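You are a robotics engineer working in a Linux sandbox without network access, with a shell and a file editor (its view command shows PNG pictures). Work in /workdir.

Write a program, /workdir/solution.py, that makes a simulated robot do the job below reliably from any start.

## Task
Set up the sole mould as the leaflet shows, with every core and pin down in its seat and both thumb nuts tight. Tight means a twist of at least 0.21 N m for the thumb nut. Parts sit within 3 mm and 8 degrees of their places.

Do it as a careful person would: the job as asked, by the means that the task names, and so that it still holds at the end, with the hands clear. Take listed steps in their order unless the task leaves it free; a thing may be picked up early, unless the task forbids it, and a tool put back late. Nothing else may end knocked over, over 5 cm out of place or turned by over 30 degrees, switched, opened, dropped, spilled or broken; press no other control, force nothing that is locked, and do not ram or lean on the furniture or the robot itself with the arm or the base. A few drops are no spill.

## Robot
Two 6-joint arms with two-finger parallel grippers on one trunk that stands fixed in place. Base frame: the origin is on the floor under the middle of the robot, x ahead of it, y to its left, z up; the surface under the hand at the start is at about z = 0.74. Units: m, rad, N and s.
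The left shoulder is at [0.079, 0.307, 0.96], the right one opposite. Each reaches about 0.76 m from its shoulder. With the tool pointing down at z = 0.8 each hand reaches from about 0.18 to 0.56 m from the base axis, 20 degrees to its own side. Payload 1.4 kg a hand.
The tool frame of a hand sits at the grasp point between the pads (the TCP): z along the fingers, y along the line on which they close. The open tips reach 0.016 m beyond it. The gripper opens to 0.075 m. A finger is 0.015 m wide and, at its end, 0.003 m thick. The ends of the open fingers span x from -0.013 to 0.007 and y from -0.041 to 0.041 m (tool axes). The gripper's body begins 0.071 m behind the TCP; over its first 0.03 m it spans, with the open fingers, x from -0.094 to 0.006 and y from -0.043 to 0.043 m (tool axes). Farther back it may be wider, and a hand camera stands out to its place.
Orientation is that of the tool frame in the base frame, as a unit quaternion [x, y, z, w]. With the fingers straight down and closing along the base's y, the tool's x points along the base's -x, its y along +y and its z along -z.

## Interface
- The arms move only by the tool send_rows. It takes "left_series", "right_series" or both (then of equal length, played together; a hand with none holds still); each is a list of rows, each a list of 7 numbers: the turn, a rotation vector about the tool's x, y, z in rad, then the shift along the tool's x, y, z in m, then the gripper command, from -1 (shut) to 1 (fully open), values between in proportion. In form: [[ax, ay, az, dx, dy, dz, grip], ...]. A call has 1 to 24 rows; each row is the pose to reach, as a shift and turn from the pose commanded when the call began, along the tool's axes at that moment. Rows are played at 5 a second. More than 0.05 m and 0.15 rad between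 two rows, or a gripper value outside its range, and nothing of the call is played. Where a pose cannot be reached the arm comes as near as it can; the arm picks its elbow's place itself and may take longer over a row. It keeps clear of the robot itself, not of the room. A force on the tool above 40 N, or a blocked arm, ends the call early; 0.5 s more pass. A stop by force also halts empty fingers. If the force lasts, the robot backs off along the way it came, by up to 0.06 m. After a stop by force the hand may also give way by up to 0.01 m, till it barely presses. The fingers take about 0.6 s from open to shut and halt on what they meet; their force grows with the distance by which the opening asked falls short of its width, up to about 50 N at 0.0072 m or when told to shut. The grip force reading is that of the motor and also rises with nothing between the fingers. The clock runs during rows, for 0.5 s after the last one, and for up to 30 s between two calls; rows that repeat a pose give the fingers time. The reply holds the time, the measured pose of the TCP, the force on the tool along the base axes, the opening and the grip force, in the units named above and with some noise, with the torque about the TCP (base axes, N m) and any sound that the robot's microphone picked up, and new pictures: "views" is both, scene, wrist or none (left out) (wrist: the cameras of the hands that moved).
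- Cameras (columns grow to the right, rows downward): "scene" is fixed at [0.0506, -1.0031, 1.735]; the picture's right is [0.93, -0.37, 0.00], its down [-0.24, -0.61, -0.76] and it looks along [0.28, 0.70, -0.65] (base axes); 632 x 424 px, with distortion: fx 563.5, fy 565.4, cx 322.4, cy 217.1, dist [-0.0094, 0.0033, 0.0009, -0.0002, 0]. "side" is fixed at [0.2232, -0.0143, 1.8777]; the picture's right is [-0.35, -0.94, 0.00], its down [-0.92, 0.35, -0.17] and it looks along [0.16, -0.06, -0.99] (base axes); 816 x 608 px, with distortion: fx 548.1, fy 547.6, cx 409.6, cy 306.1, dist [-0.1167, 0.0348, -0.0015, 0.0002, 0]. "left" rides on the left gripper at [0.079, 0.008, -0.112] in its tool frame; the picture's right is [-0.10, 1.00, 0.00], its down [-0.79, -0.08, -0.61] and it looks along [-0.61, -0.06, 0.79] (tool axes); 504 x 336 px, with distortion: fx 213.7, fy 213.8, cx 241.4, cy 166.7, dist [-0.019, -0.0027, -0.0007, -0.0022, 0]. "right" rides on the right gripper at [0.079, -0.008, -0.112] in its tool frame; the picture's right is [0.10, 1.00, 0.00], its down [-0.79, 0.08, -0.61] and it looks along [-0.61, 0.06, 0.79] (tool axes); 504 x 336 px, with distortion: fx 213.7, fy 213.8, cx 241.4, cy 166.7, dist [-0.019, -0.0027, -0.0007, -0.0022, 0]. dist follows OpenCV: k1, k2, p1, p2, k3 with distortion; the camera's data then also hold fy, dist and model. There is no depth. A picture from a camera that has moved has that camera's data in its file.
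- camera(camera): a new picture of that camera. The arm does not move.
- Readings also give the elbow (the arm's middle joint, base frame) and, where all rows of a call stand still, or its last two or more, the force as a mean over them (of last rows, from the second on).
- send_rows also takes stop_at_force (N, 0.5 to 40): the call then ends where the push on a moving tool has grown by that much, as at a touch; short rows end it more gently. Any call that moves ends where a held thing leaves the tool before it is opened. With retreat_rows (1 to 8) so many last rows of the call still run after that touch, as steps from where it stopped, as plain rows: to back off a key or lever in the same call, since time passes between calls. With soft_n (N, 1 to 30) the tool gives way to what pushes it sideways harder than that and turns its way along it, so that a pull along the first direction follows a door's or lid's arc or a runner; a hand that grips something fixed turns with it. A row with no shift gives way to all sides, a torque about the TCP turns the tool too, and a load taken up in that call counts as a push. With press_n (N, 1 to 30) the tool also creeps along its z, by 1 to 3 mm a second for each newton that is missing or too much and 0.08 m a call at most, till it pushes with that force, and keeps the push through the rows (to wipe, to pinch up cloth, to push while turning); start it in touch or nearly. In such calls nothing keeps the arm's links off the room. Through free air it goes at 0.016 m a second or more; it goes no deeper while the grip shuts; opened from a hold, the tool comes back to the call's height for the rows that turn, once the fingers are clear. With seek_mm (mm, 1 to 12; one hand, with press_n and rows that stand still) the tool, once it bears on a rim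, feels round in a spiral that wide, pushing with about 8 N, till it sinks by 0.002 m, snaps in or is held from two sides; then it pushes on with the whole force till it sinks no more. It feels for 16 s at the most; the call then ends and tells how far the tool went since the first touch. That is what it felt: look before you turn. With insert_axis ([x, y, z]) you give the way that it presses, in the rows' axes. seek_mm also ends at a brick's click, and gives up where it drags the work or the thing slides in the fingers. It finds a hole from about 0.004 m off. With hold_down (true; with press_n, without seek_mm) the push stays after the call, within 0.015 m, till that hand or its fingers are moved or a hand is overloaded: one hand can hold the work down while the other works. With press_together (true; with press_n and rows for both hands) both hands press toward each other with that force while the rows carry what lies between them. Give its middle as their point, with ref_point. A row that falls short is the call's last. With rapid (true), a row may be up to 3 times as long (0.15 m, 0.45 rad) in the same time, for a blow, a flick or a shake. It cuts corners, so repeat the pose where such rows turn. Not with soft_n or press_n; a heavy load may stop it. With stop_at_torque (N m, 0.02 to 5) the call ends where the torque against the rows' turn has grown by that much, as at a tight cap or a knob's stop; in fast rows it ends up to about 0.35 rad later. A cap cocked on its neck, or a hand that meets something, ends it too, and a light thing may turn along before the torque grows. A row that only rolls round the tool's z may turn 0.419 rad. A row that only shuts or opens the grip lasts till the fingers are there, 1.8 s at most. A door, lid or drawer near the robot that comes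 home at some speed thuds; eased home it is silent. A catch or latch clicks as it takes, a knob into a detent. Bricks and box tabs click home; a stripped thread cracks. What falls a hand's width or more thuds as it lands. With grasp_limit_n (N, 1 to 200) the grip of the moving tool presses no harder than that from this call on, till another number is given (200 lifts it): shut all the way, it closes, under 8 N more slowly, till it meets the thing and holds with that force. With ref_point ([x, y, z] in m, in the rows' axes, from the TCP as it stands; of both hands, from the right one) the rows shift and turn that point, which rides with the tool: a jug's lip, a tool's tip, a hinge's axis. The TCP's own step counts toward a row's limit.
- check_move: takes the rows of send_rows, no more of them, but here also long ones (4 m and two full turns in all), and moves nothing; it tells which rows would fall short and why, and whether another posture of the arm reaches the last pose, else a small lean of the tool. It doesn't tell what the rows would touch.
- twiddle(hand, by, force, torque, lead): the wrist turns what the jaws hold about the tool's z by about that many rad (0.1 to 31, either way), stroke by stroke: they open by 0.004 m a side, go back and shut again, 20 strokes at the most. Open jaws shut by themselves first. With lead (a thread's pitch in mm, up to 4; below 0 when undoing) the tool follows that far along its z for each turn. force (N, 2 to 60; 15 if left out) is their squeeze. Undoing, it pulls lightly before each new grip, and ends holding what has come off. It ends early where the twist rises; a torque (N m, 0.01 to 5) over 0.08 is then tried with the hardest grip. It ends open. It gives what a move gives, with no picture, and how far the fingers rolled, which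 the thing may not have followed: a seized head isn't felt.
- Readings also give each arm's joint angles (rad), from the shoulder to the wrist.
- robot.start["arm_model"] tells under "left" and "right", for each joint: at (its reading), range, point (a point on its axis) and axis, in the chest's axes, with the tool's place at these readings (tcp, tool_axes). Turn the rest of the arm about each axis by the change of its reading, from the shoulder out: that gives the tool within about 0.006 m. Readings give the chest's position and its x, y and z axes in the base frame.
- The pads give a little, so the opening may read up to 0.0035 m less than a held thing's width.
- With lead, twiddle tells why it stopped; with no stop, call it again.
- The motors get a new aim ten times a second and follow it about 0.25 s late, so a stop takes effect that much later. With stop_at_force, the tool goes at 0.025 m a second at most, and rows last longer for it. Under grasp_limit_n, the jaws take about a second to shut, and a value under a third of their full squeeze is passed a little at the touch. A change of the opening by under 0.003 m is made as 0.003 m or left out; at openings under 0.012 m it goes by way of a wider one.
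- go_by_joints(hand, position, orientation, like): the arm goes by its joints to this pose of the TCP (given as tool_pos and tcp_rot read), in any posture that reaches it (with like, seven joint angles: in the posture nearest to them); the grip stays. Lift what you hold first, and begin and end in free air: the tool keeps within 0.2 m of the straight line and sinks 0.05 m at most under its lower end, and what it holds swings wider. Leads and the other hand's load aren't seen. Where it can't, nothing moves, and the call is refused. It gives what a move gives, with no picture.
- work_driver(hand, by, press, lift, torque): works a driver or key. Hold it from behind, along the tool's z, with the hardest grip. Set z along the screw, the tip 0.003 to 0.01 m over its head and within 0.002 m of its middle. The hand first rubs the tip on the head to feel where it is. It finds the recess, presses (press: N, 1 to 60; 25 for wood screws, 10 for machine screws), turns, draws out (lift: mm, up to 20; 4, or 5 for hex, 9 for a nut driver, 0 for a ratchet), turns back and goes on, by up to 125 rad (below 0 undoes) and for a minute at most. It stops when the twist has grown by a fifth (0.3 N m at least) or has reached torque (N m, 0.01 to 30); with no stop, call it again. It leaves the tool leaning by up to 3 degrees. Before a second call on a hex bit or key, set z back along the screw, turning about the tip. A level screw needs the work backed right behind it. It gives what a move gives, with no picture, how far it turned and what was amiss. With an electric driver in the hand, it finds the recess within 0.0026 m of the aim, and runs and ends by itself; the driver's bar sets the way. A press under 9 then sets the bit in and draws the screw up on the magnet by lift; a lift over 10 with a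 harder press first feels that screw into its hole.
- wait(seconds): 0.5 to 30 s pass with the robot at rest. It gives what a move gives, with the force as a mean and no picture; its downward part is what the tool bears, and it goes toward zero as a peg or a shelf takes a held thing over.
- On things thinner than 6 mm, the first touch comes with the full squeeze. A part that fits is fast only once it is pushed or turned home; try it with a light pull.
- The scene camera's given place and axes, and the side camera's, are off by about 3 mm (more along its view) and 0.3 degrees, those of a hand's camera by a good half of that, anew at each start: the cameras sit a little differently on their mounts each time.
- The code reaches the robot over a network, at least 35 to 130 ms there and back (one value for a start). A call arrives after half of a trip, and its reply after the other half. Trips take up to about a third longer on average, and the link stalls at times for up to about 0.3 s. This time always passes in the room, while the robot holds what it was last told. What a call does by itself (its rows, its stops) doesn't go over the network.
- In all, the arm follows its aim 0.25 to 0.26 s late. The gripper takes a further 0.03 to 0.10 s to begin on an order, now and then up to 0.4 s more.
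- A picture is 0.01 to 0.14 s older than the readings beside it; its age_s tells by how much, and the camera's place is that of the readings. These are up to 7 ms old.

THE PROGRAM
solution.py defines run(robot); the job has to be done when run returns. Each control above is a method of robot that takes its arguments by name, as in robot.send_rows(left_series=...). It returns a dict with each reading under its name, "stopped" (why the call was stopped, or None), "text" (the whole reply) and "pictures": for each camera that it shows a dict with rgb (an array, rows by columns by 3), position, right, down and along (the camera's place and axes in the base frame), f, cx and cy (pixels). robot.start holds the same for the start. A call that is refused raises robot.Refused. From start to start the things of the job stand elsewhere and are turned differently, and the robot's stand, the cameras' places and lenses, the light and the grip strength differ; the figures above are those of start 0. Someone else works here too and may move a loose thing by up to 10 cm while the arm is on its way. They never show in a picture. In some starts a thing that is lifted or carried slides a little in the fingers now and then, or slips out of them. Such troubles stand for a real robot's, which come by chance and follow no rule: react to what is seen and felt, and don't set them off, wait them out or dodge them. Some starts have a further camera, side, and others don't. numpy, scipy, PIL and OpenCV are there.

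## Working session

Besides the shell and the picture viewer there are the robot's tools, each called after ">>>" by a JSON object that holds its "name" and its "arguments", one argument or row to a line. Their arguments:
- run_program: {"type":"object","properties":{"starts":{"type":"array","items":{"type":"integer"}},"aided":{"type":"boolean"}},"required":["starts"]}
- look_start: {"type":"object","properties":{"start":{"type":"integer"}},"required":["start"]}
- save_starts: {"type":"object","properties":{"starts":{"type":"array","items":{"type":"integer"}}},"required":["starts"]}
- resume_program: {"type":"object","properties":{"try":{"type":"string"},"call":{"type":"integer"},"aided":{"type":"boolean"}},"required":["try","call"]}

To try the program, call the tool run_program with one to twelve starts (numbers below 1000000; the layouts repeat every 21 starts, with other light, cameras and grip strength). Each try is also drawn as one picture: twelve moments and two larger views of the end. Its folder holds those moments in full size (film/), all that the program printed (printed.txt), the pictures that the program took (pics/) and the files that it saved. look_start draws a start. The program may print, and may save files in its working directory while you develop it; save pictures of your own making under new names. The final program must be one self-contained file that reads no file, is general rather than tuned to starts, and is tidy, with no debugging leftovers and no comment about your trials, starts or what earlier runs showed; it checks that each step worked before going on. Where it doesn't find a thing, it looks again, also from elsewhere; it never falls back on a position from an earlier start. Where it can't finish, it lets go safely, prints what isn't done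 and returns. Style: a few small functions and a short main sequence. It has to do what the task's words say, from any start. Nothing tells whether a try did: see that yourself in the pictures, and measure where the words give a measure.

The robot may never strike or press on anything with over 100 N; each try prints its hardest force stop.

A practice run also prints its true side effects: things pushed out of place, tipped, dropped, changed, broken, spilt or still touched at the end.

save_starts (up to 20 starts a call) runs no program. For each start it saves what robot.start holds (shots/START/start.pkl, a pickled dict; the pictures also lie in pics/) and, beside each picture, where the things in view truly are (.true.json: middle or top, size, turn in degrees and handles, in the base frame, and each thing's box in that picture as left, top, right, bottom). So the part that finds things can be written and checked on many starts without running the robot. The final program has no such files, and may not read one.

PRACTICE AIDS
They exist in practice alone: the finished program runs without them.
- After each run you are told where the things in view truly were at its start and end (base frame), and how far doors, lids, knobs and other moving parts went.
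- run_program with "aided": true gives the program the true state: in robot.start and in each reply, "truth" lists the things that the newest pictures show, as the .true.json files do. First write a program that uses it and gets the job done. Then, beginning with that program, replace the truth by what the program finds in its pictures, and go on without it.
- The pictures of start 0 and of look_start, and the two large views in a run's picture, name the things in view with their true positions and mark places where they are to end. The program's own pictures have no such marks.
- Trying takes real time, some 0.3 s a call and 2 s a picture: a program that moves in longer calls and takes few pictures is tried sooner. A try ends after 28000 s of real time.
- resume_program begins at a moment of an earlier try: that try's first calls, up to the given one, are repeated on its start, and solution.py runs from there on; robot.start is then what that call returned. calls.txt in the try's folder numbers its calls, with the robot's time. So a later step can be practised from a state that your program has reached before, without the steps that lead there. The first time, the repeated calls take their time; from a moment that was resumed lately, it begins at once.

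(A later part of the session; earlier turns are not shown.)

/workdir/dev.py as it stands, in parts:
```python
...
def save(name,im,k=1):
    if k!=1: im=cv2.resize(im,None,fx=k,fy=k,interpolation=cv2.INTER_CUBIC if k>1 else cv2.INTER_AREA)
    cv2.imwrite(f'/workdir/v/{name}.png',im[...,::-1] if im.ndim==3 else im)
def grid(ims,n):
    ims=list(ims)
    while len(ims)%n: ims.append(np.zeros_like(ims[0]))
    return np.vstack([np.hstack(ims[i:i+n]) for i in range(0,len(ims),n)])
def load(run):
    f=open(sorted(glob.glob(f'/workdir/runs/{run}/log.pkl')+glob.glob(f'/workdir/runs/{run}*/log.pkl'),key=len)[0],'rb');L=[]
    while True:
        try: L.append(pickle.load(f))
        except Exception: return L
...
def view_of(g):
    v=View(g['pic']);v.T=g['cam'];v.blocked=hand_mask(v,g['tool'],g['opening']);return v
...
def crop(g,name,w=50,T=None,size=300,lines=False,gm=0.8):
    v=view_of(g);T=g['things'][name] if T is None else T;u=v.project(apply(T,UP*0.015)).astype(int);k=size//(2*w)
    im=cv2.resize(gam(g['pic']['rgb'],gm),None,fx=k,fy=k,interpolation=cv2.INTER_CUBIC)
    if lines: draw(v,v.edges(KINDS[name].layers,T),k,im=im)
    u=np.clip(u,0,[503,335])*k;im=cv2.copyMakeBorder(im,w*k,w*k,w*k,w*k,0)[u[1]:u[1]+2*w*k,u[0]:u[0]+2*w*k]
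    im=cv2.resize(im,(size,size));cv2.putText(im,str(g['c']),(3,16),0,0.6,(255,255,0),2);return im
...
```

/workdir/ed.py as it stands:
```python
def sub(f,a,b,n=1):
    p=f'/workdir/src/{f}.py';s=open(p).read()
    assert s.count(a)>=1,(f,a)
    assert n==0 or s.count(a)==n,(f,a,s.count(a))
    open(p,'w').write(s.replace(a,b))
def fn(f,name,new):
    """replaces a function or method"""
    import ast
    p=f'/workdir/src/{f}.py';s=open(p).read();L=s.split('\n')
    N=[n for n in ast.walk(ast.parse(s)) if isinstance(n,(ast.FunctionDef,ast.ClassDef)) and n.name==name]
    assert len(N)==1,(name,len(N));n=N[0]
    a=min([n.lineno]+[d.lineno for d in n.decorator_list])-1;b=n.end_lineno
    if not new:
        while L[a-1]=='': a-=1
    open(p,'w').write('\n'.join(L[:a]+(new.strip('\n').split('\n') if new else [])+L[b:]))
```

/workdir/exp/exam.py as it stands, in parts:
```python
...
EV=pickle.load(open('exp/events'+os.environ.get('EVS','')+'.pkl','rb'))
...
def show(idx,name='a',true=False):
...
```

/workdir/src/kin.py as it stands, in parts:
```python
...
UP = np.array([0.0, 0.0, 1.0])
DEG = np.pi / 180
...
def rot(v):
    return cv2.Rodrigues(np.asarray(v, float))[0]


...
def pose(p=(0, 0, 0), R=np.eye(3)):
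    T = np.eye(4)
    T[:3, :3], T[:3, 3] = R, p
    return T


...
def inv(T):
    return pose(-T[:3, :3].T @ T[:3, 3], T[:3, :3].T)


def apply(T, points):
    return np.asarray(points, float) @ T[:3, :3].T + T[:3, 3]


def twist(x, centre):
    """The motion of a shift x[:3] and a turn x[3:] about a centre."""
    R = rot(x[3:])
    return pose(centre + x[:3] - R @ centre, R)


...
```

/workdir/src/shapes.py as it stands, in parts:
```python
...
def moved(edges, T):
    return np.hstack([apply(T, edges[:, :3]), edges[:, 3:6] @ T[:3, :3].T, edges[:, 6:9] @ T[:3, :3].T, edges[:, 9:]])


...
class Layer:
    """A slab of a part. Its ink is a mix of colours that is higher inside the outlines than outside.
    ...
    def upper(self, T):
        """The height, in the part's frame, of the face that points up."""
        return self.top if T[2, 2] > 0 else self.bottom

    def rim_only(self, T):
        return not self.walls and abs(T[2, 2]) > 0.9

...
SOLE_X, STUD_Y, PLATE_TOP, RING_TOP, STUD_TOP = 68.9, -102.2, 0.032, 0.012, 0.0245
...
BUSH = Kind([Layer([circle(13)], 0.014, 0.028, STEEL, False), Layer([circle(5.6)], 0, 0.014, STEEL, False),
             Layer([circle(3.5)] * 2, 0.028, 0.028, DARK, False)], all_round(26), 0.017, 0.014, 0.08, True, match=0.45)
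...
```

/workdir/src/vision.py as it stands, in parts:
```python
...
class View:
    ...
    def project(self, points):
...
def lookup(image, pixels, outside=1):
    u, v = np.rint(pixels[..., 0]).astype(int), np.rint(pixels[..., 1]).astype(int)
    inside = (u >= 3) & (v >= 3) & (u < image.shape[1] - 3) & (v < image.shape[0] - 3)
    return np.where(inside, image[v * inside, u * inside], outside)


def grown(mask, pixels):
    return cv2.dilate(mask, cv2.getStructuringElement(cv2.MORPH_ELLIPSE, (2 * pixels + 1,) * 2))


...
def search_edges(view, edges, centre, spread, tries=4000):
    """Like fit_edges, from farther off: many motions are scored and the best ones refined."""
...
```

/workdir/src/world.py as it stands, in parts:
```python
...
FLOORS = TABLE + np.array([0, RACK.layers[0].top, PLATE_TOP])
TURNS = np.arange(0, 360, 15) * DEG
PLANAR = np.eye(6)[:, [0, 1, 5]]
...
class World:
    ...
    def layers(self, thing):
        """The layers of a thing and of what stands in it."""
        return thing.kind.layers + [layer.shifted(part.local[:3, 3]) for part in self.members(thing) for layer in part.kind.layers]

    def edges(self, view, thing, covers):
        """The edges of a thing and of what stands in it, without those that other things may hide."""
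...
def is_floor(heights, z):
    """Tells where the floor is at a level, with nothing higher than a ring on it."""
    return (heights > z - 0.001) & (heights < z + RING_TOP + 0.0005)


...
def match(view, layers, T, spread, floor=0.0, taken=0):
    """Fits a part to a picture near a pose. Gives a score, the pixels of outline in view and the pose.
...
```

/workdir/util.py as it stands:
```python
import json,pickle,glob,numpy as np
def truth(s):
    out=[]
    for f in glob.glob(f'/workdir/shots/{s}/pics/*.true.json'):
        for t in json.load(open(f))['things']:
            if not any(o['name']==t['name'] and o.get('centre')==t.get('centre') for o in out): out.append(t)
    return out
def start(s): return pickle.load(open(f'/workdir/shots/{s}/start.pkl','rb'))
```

View /workdir/v/a.png

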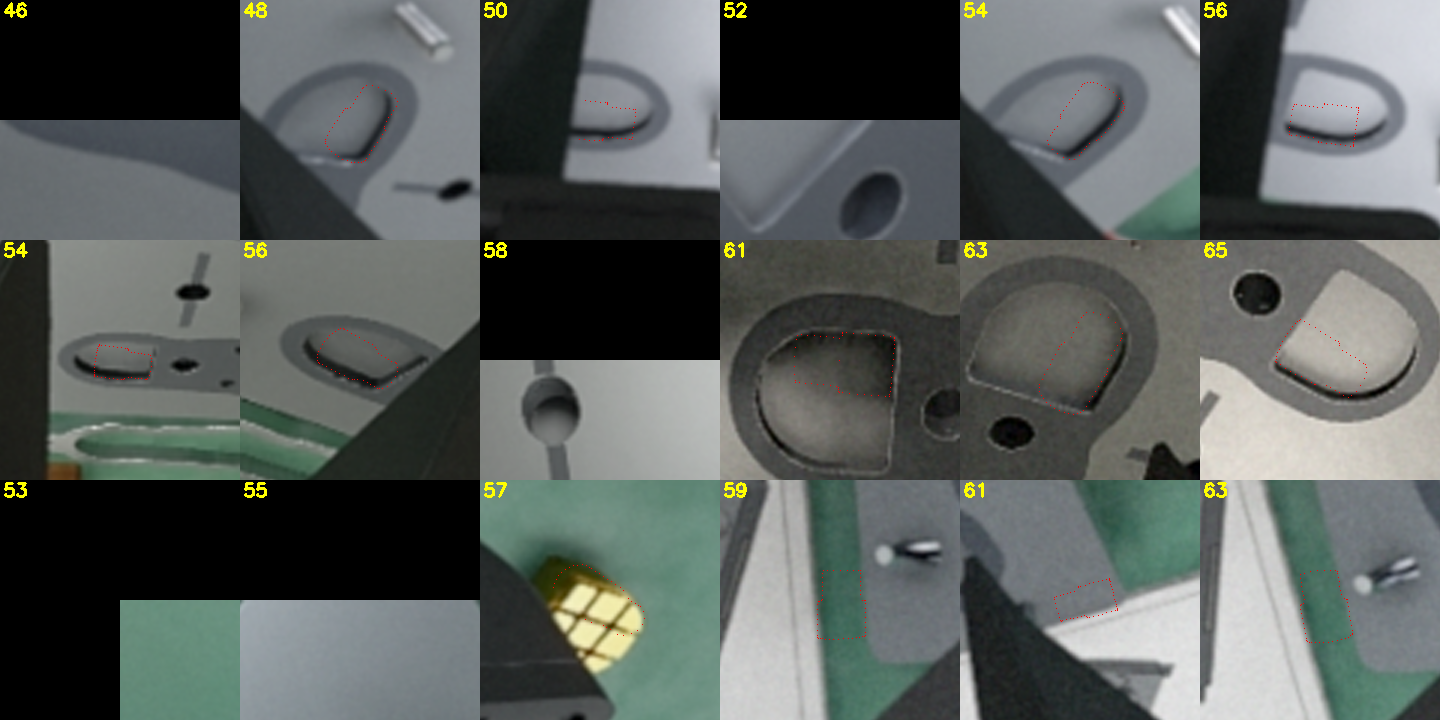

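```bash
cd /workdir; python3 - <<'E'
from ed import *
sub('world',"(heights < z + RING_TOP + 0.0005)","(heights < z + RING_TOP * (z != FLOORS[1]) + 0.0005)")
E
EVS=2 timeout 575 python3 exp/exam.py bush nut > exp/e2b.txt; cat exp/e2b.txt
```

```text
7 021_start50 405 bush ok  d2 t40/40 0.07 ev37 false -0.29 16s
8 021_start50 419 bush lead d30 t90/90 -0.33 ev-15 false -0.08 15s
9 021_start50 425 bush lead d19 t0/90 -0.18 ev-6 false 0.24 16s
10 021_start50 431 bush lead d10 t95/90 -0.11 ev-10 FREE false -0.01 16s
11 021_start50 439 bush ok  d1 t90/90 0.15 ev35 FREE false 0.14 16s
12 021_start50 603 bush lead d142 t40/90 -0.37 ev3 false 0.03 15s
13 021_start50 609 bush lead d151 t40/90 -0.37 ev-18 false -0.14 14s
14 021_start50 615 bush lead d11 t40/90 -0.45 ev13 false -0.08 14s
15 021_start50 623 bush lead d379 t90/90 -0.45 ev25 false -0.28 15s
16 021_start50 629 bush BAD d380 t90/90 0.03 ev23 false 0.03 15s
17 021_start50 635 bush lead d241 t90/90 -0.40 ev-30 false -0.03 16s
18 021_start50 643 bush lead d335 t90/90 -0.31 ev-24 false -0.03 16s
19 021_start50 660 bush lead d364 t0/90 -0.56 ev-121 false -0.04 15s
20 021_start50 666 bush lead d264 t90/90 -0.36 ev4 false -0.18 15s
21 021_start50 672 bush lead d242 t90/90 -0.28 ev-28 false 0.01 15s
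22 021_start50 680 bush lead d374 t40/90 -0.32 ev-21 false -0.03 15s
23 021_start50 686 bush lead d248 t90/90 -0.45 ev13 false -0.10 16s
24 021_start50 695 bush BAD d453 t90/90 -0.01 ev23 false -0.01 15s
25 021_start50 701 bush lead d389 t0/90 -0.45 ev20 false -0.03 17s
26 021_start50 708 bush BAD d251 t90/90 0.02 ev22 false 0.04 18s
27 021_start50 714 bush lead d238 t90/90 -0.24 ev-14 false -0.07 18s
28 021_start50 721 bush lead d356 t0/90 -0.23 ev-18 false -0.23 17s
29 021_start50 727 bush lead d448 t90/90 0.06 ev-8 false 0.06 16s
30 021_start50 733 bush BAD d381 t0/90 0.09 ev33 false 0.09 16s
31 021_start50 744 bush BAD d453 t90/90 0.02 ev28 false 0.02 17s
32 021_start50 750 bush BAD d460 t90/90 0.02 ev23 false 0.02 19s
33 021_start50 859 nut ok  d2 t180/180 0.36 ev145 false -0.12 15s
34 021_start50 868 nut lead d229 t90/0 -0.19 ev-11 false -0.10 14s
35 021_start50 874 nut lead d358 t90/0 -0.58 ev3 false -0.33 14s
36 021_start50 881 nut lead d96 t90/0 -0.26 ev-66 false -0.24 13s
37 021_start50 888 nut ok  d1 t180/180 0.35 ev156 false -0.14 14s
38 021_start50 895 nut lead d434 t90/0 -0.16 ev-45 false -0.10 14s
39 021_start50 901 nut lead d554 t90/0 -0.01 ev11 false -0.01 13s
40 021_start50 908 nut lead d233 t90/180 -0.54 ev-33 false -0.17 12s
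41 021_start50 914 nut ok  d2 t180/180 0.05 ev29 false -0.13 14s
42 021_start50 920 nut lead d113 t90/0 -0.32 ev-49 false -0.18 13s
43 021_start50 926 nut lead d325 t90/0 -0.58 ev2 false -0.11 11s
44 021_start50 932 nut ok  d2 t180/180 0.33 ev102 false -0.15 12s
45 021_start50 953 nut lead d230 t90/0 -0.51 ev-32 false -0.22 13s
46 021_start50 959 nut lead d247 t90/0 -0.39 ev-40 false -0.35 12s
50 021_start52 814 nut ok  d2 t0/0 0.32 ev73 false -0.01 13s
51 021_start52 823 nut lead d3 t0/0 -0.58 ev39 false -0.05 14s
52 021_start52 830 nut lead d644 t90/0 0.07 ev6 false 0.08 14s
53 021_start52 837 nut lead d328 t90/0 -0.39 ev-39 false -0.10 13s
54 021_start52 843 nut lead d306 t90/0 -0.30 ev-26 false -0.06 14s
55 021_start52 849 nut lead d622 t90/0 -0.58 ev13 false -0.10 12s
56 021_start52 855 nut NONE false -0.58 11s
57 021_start52 862 nut lead d551 t90/0 -0.25 ev-5 false -0.11 12s
58 021_start52 868 nut lead d542 t90/0 -0.34 ev-57 false -0.11 14s
59 021_start56 378 bush lead d2 t40/41 -0.45 ev28 false -0.14 18s
60 021_start56 386 bush lead d3 t40/41 -0.29 ev14 false -0.06 18s
61 021_start56 394 bush lead d3 t40/41 -0.18 ev14 false -0.18 18s
62 021_start56 524 nut ok  d2 t0/0 0.34 ev113 false -0.58 14s
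63 021_start56 533 nut lead d10 t90/0 -0.58 ev7 false -0.58 13s
64 021_start56 540 nut ok  d1 t0/0 0.41 ev136 false -0.07 14s
75 021_start57 739 nut ok  d1 t0/0 0.41 ev94 false -0.33 13s
76 021_start57 748 nut ok  d1 t0/0 0.41 ev128 false 0.09 14s
77 021_start57 755 nut BAD d552 t90/0 -0.03 ev21 false -0.03 14s
78 021_start57 762 nut lead d205 t90/0 -0.42 ev-38 false -0.09 12s
79 021_start57 768 nut BAD d199 t90/0 0.03 ev20 false 0.03 13s
80 021_start61 415 bush ok  d1 t90/90 0.13 ev61 false -0.29 18s
81 021_start61 432 bush lead d256 t40/90 -0.45 ev12 false -0.11 17s
82 021_start61 438 bush ok  d2 t90/90 0.24 ev55 false 0.00 18s
83 021_start61 447 bush BAD d456 t40/90 0.29 ev57 false 0.30 17s
84 021_start61 454 bush BAD d274 t90/90 0.07 ev21 false 0.07 18s
85 021_start61 461 bush lead d478 t0/90 -0.45 ev30 false -0.27 16s
86 021_start61 467 bush lead d463 t40/90 -0.45 ev-4 false -0.20 18s
87 021_start61 473 bush BAD d480 t40/90 -0.02 ev25 false -0.02 17s
88 021_start61 479 bush BAD d479 t40/90 0.04 ev27 false 0.04 18s
89 021_start61 491 bush BAD d481 t40/90 0.08 ev31 false 0.08 18s
90 021_start61 799 nut ok  d1 t180/180 0.31 ev88 false -0.50 14s
91 021_start61 808 nut ok  d1 t180/180 0.40 ev150 false 0.05 14s
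92 021_start61 815 nut lead d396 t90/0 -0.38 ev-1 false -0.12 13s
```

```bash
cd /workdir; EVS=2 python3 - <<'E'
exec(open('exp/exam.py').read())
show([16,24,26,30,31,83,84,87,88,77],'b')
ims=[]
for i in (7,9,10,11,12,14,59,80,81,82):
    e=EV[i];o=e['truth'][0]
    row=[crop(g,e['name'],40,pose(np.array(o['centre'])-UP*0.015),240) for g in e['looks']];ims+=row+[0*row[0]]*(3-len(row))
save('a',grid(ims,6))
E
```

```text
16 [550.3 -335.7 753.0] yaw -84 tilt 90.0 True
24 [587.1 375.2 753.0] yaw 167 tilt 90.0 True
26 [482.2 -234.3 753.0] yaw 179 tilt 90.0 True
30 [722.7 114.2 740.0] yaw 72 tilt 0.0 True
31 [586.0 375.1 753.0] yaw 166 tilt 90.0 True
83 [696.6 185.4 737.6] yaw -175 tilt 40.0 True
84 [870.9 -511.0 753.0] yaw -79 tilt 90.0 True
87 [508.0 148.9 737.6] yaw -67 tilt 40.0 True
88 [507.9 148.7 737.6] yaw -67 tilt 40.0 True
77 [871.8 -384.4 754.4] yaw -175 tilt 90.0 True
```

View /workdir/v/a.png

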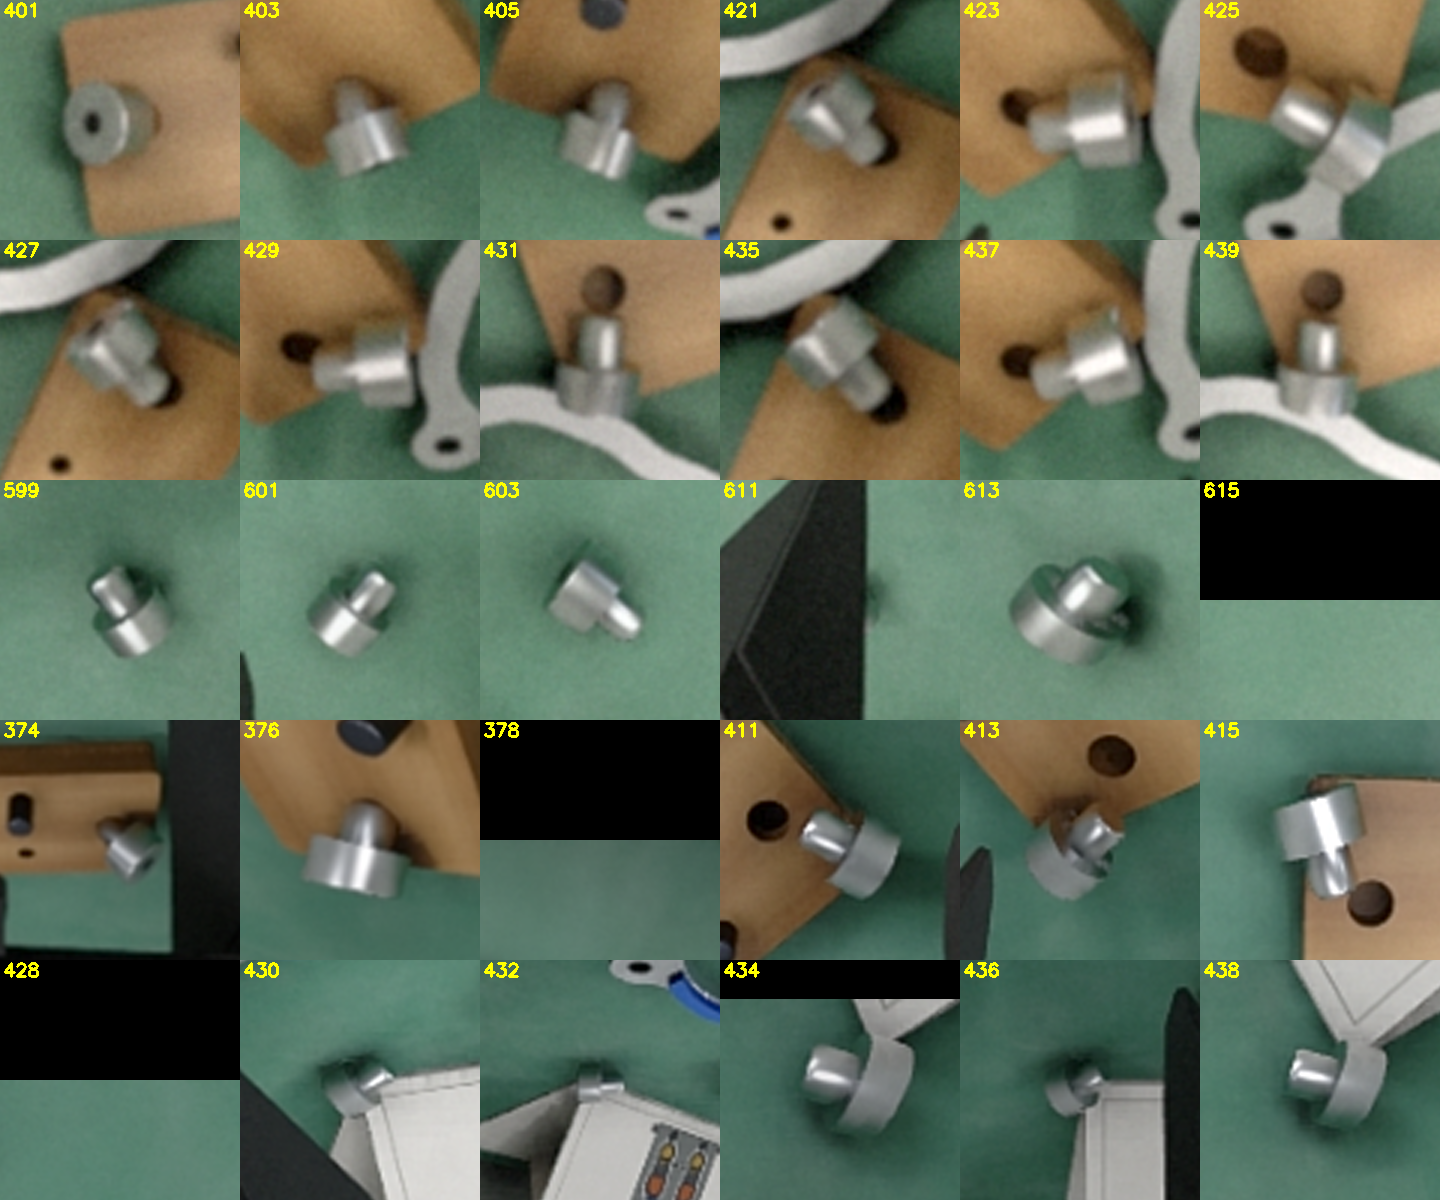

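View /workdir/v/b.png

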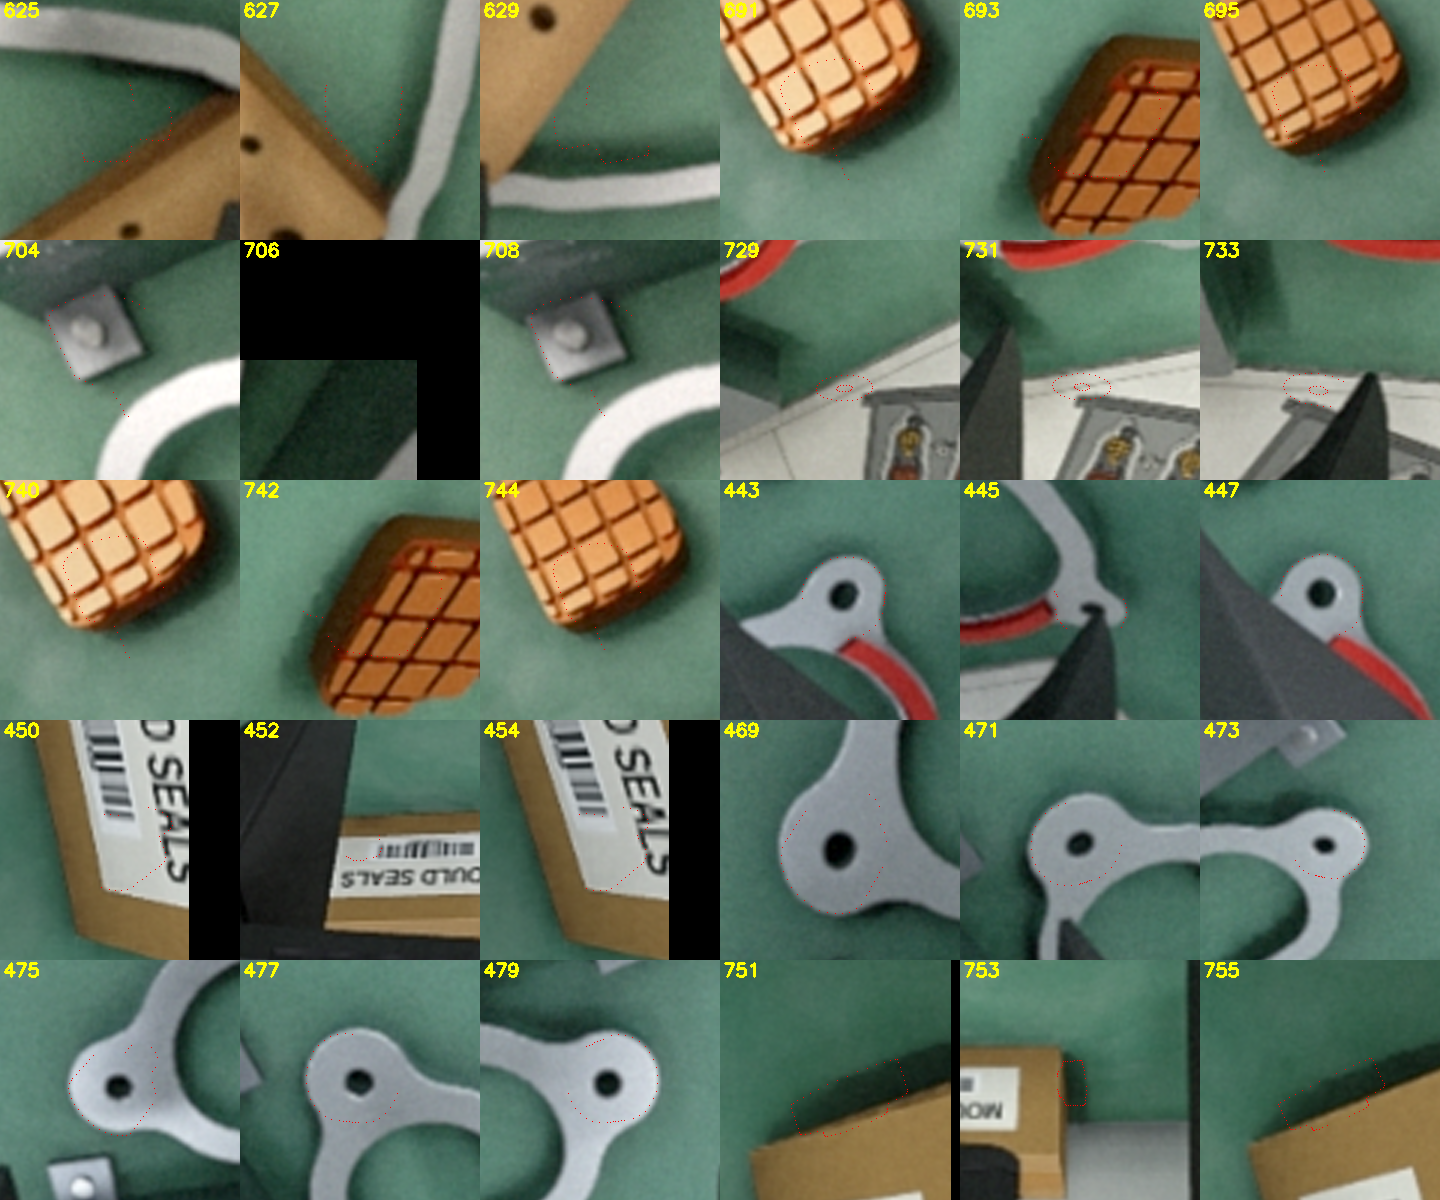

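```bash
cd /workdir; cat > exp/bushposes.py <<'E'
exec(open('dev.py').read())
OUT=[]
for f in ('exp/events.pkl','exp/events2.pkl'):
    EV=pickle.load(open(f,'rb'))
    for i,e in enumerate(EV):
        if 'bush' not in e['name'] or not e['truth']: continue
        o=e['truth'][-1];c=np.array(o['centre']);G=[g for g in e['looks'] if lookup(grown(view_of(g).blocked,10),view_of(g).project(c))==0 and np.linalg.norm(g['cam'][:3,3]-c)<0.33]
        if len(G)<2 or o['tilt']<20: continue
        V=[view_of(g) for g in G];best=[]
        for yaw in TURNS:
            R=rot(UP*yaw)@rot([o['tilt']*DEG,0,0]);T=pose(c-R@[0,0,0.014],R)
            fits=[match(v,BUSH.layers,T,PLANAR*[0.003,0.003,0.1]) for v in V]
            best.append((sum(f[0] for f in fits),[f[2] for f in fits],[f[0] for f in fits]))
        b=max(best,key=lambda b:b[0])
        for g,T,s in zip(G,b[1],b[2]): OUT.append(dict(g=g,T=T,s=s,tilt=o['tilt'],ev=(f[-6:-4],i)))
    del EV
pickle.dump(OUT,open('exp/bush.pkl','wb'));print(len(OUT))
E
python3 exp/bushposes.py; python3 - <<'E'
exec(open('/workdir/dev.py').read())
B=pickle.load(open('exp/bush.pkl','rb'))
print([(b['ev'][1],b['tilt'],round(b['s'],2)) for b in B])
B=sorted(B,key=lambda b:b['s'])[:40:2]
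save('a',grid([crop(b['g'],'sprue bush',30,b['T'],240,True) for b in B],5))
E
```

```text
91
[(2, 40, np.float64(0.69)), (2, 40, np.float64(0.85)), (2, 40, np.float64(0.39)), (3, 41, np.float64(0.77)), (3, 41, np.float64(0.82)), (3, 41, np.float64(0.46)), (7, 41, np.float64(0.42)), (7, 41, np.float64(0.8)), (7, 41, np.float64(0.9)), (8, 90, np.float64(0.57)), (8, 90, np.float64(0.75)), (8, 90, np.float64(0.6)), (9, 90, np.float64(0.53)), (9, 90, np.float64(0.8)), (9, 90, np.float64(0.6)), (15, 40, np.float64(0.55)), (15, 40, np.float64(0.51)), (15, 40, np.float64(0.66)), (16, 40, np.float64(0.54)), (16, 40, np.float64(0.62)), (16, 40, np.float64(0.83)), (17, 90, np.float64(0.55)), (17, 90, np.float64(0.63)), (17, 90, np.float64(0.66)), (18, 90, np.float64(0.57)), (18, 90, np.float64(0.65)), (18, 90, np.float64(0.74)), (30, 40, np.float64(0.74)), (30, 40, np.float64(0.3)), (30, 40, np.float64(0.53)), (32, 40, np.float64(0.71)), (32, 40, np.float64(0.28)), (32, 40, np.float64(0.5)), (38, 40, np.float64(0.53)), (38, 40, np.float64(0.83)), (38, 40, np.float64(0.76)), (39, 40, np.float64(0.7)), (39, 40, np.float64(0.61)), (39, 40, np.float64(0.73)), (42, 180, np.float64(0.85)), (42, 180, np.float64(0.84)), (43, 180, np.float64(0.91)), (43, 180, np.float64(0.91)), (43, 180, np.float64(0.95)), (44, 90, np.float64(0.69)), (44, 90, np.float64(0.47)), (44, 90, np.float64(0.76)), (57, 90, np.float64(0.7)), (57, 90, np.float64(0.91)), (57, 90, np.float64(0.67)), (58, 90, np.float64(0.76)), (58, 90, np.float64(0.89)), (58, 90, np.float64(0.7)), (129, 109, np.float64(0.56)), (129, 109, np.float64(0.66)), (129, 109, np.float64(0.76)), (130, 109, np.float64(0.68)), (130, 109, np.float64(0.72)), (130, 109, np.float64(0.57)), (131, 109, np.float64(0.71)), (131, 109, np.float64(0.6)), (131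, 109, np.float64(0.66)), (132, 90, np.float64(0.48)), (132, 90, np.float64(0.82)), (132, 90, np.float64(0.45)), (7, 40, np.float64(0.58)), (7, 40, np.float64(0.51)), (7, 40, np.float64(0.53)), (8, 90, np.float64(0.68)), (8, 90, np.float64(0.92)), (8, 90, np.float64(0.62)), (9, 90, np.float64(0.77)), (9, 90, np.float64(0.9)), (9, 90, np.float64(0.52)), (10, 90, np.float64(0.77)), (10, 90, np.float64(0.84)), (10, 90, np.float64(0.43)), (11, 90, np.float64(0.72)), (11, 90, np.float64(0.85)), (11, 90, np.float64(0.5)), (12, 90, np.float64(0.48)), (12, 90, np.float64(0.48)), (12, 90, np.float64(0.4)), (61, 41, np.float64(0.49)), (61, 41, np.float64(0.43)), (80, 90, np.float64(0.57)), (80, 90, np.float64(0.73)), (80, 90, np.float64(0.58)), (82, 90, np.float64(0.75)), (82, 90, np.float64(0.6)), (82, 90, np.float64(0.65))]
```

View /workdir/v/a.png

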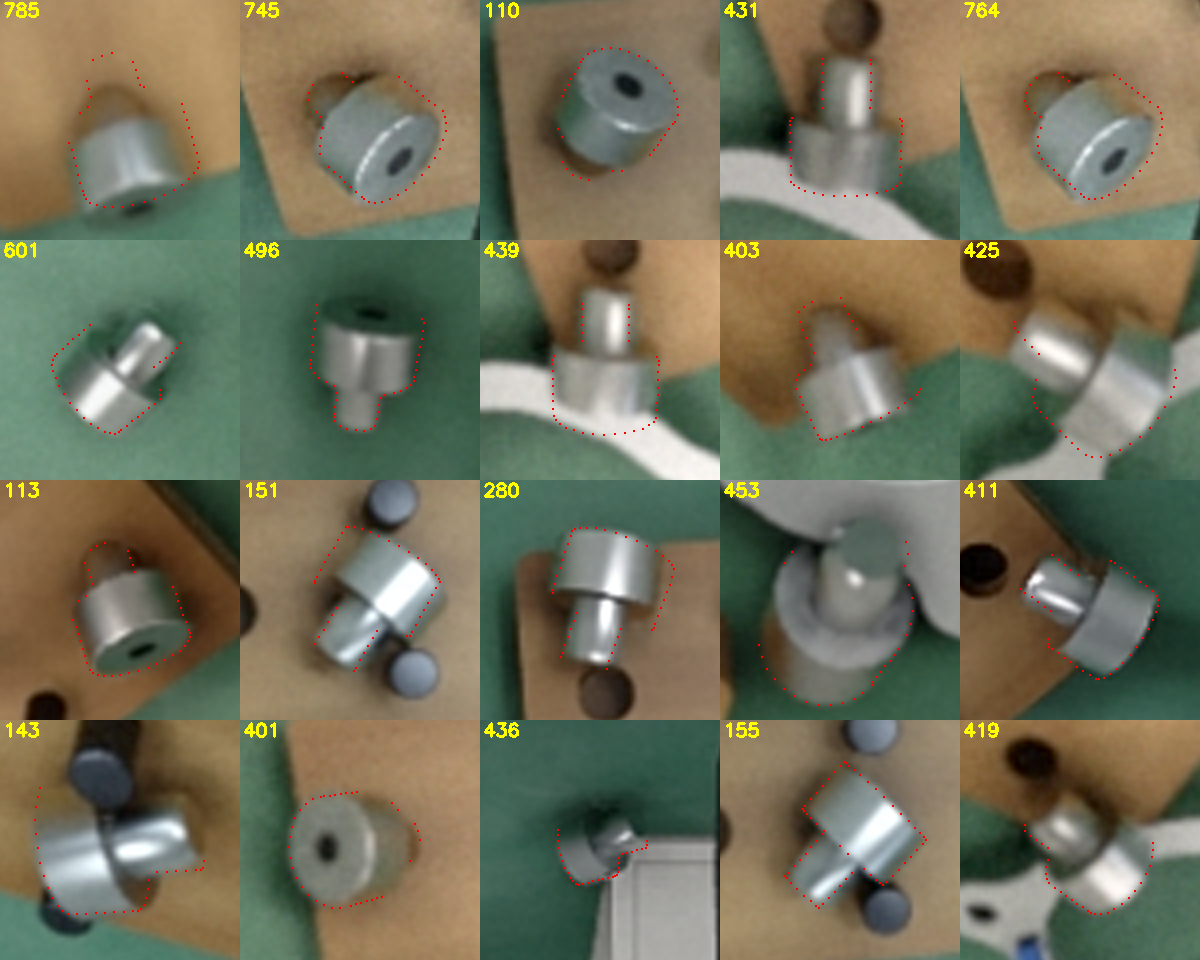

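```bash
cd /workdir; cat > exp/bushtest.py <<'E'
exec(open('/workdir/dev.py').read())
B=pickle.load(open('exp/bush.pkl','rb'));V=[view_of(b['g']) for b in B]
old=Layer.contour
def contour(self,T,eye):
    if MARGIN is None: return old(self,T,eye)
    if self.rim_only(T): return moved(self.rim, T @ pose(UP * self.upper(T)))
    s=self.samples;ray=apply(inv(T),eye)-s[:,:3];ray/=np.linalg.norm(ray,axis=1)[:,None]
    def shows(n):
        n=n/np.linalg.norm(n,axis=1)[:,None];f=(ray*n).sum(1)
        return (f>0)&(self.walls|((2*f[:,None]*n-ray)@T[2,:3]>MARGIN))
    return moved(s[shows(s[:,12:15])!=shows(s[:,15:]),:12],T)
Layer.contour=contour
rng=np.random.default_rng(0)
def test(a):
    global MARGIN
    MARGIN,ink=a;Ls=[replace(l,ink=ink) for l in BUSH.layers[:2]]+BUSH.layers[2:];S=[];F=[]
    rng=np.random.default_rng(0)
    for b,v in zip(B,V):
        c=apply(b['T'],BUSH.middle)
        S.append(max(match(v,Ls,twist(np.r_[d[0],d[1],0,0,0,d[2]],c)@b['T'],PLANAR*[0.003,0.003,0.1])[:2] for d in [(0,0,0),*rng.normal(0,1,(5,3))*[0.002,0.002,0.15]]))
        for k in range(6):
            T=twist(np.r_[rng.uniform(0.035,0.08)*rot(UP*rng.uniform(0,7))[:2,0],0,0,0,rng.uniform(-3,3)],c)@b['T']
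            fit=search_edges(v,v.edges(Ls,T),T[:3,3],PLANAR*[0.006,0.006,0.2],300)
            F.append(match(v,Ls,twist(fit.motion,T[:3,3])@T,PLANAR*[0.003,0.003,0.1])[0])
    S=np.array(S);t=np.array([b['tilt'] for b in B])
    return f"{a} 40: {np.percentile(S[t<60,0],[10,50]).round(2)} 90: {np.percentile(S[(t>60)&(t<150),0],[10,50]).round(2)} len {np.median(S[:,1]):.0f} false {np.percentile(F,[90,99]).round(2)}"
from multiprocessing import Pool
cv2.setNumThreads(1)
for r in Pool(2).imap(test,eval(sys.argv[1])): print(r,flush=True)
E
python3 exp/bushtest.py "[(m,STEEL) for m in (None,0,-0.15,-0.3,-0.5)]+[(-0.15,i) for i in ((0.3,-1,1.2),(0.3,-0.6,1.0),(0.5,-1.3,1.3))]"
```

```text
(None, (0, -0.2, 1.0)) 40: [0.48 0.62] 90: [0.48 0.67] len 78 false [0.33 0.48]
(0, (0, -0.2, 1.0)) 40: [0.53 0.7 ] 90: [0.61 0.72] len 84 false [0.31 0.42]
(-0.15, (0, -0.2, 1.0)) 40: [0.52 0.68] 90: [0.6  0.72] len 92 false [0.28 0.45]
(-0.3, (0, -0.2, 1.0)) 40: [0.5  0.65] 90: [0.61 0.71] len 97 false [0.28 0.38]
(-0.5, (0, -0.2, 1.0)) 40: [0.49 0.65] 90: [0.57 0.68] len 102 false [0.29 0.4 ]
(-0.15, (0.3, -1, 1.2)) 40: [0.53 0.67] 90: [0.59 0.74] len 92 false [0.24 0.41]
(-0.15, (0.3, -0.6, 1.0)) 40: [0.53 0.67] 90: [0.59 0.74] len 91 false [0.27 0.43]
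(-0.15, (0.5, -1.3, 1.3)) 40: [0.51 0.65] 90: [0.61 0.74] len 91 false [0.26 0.41]
```

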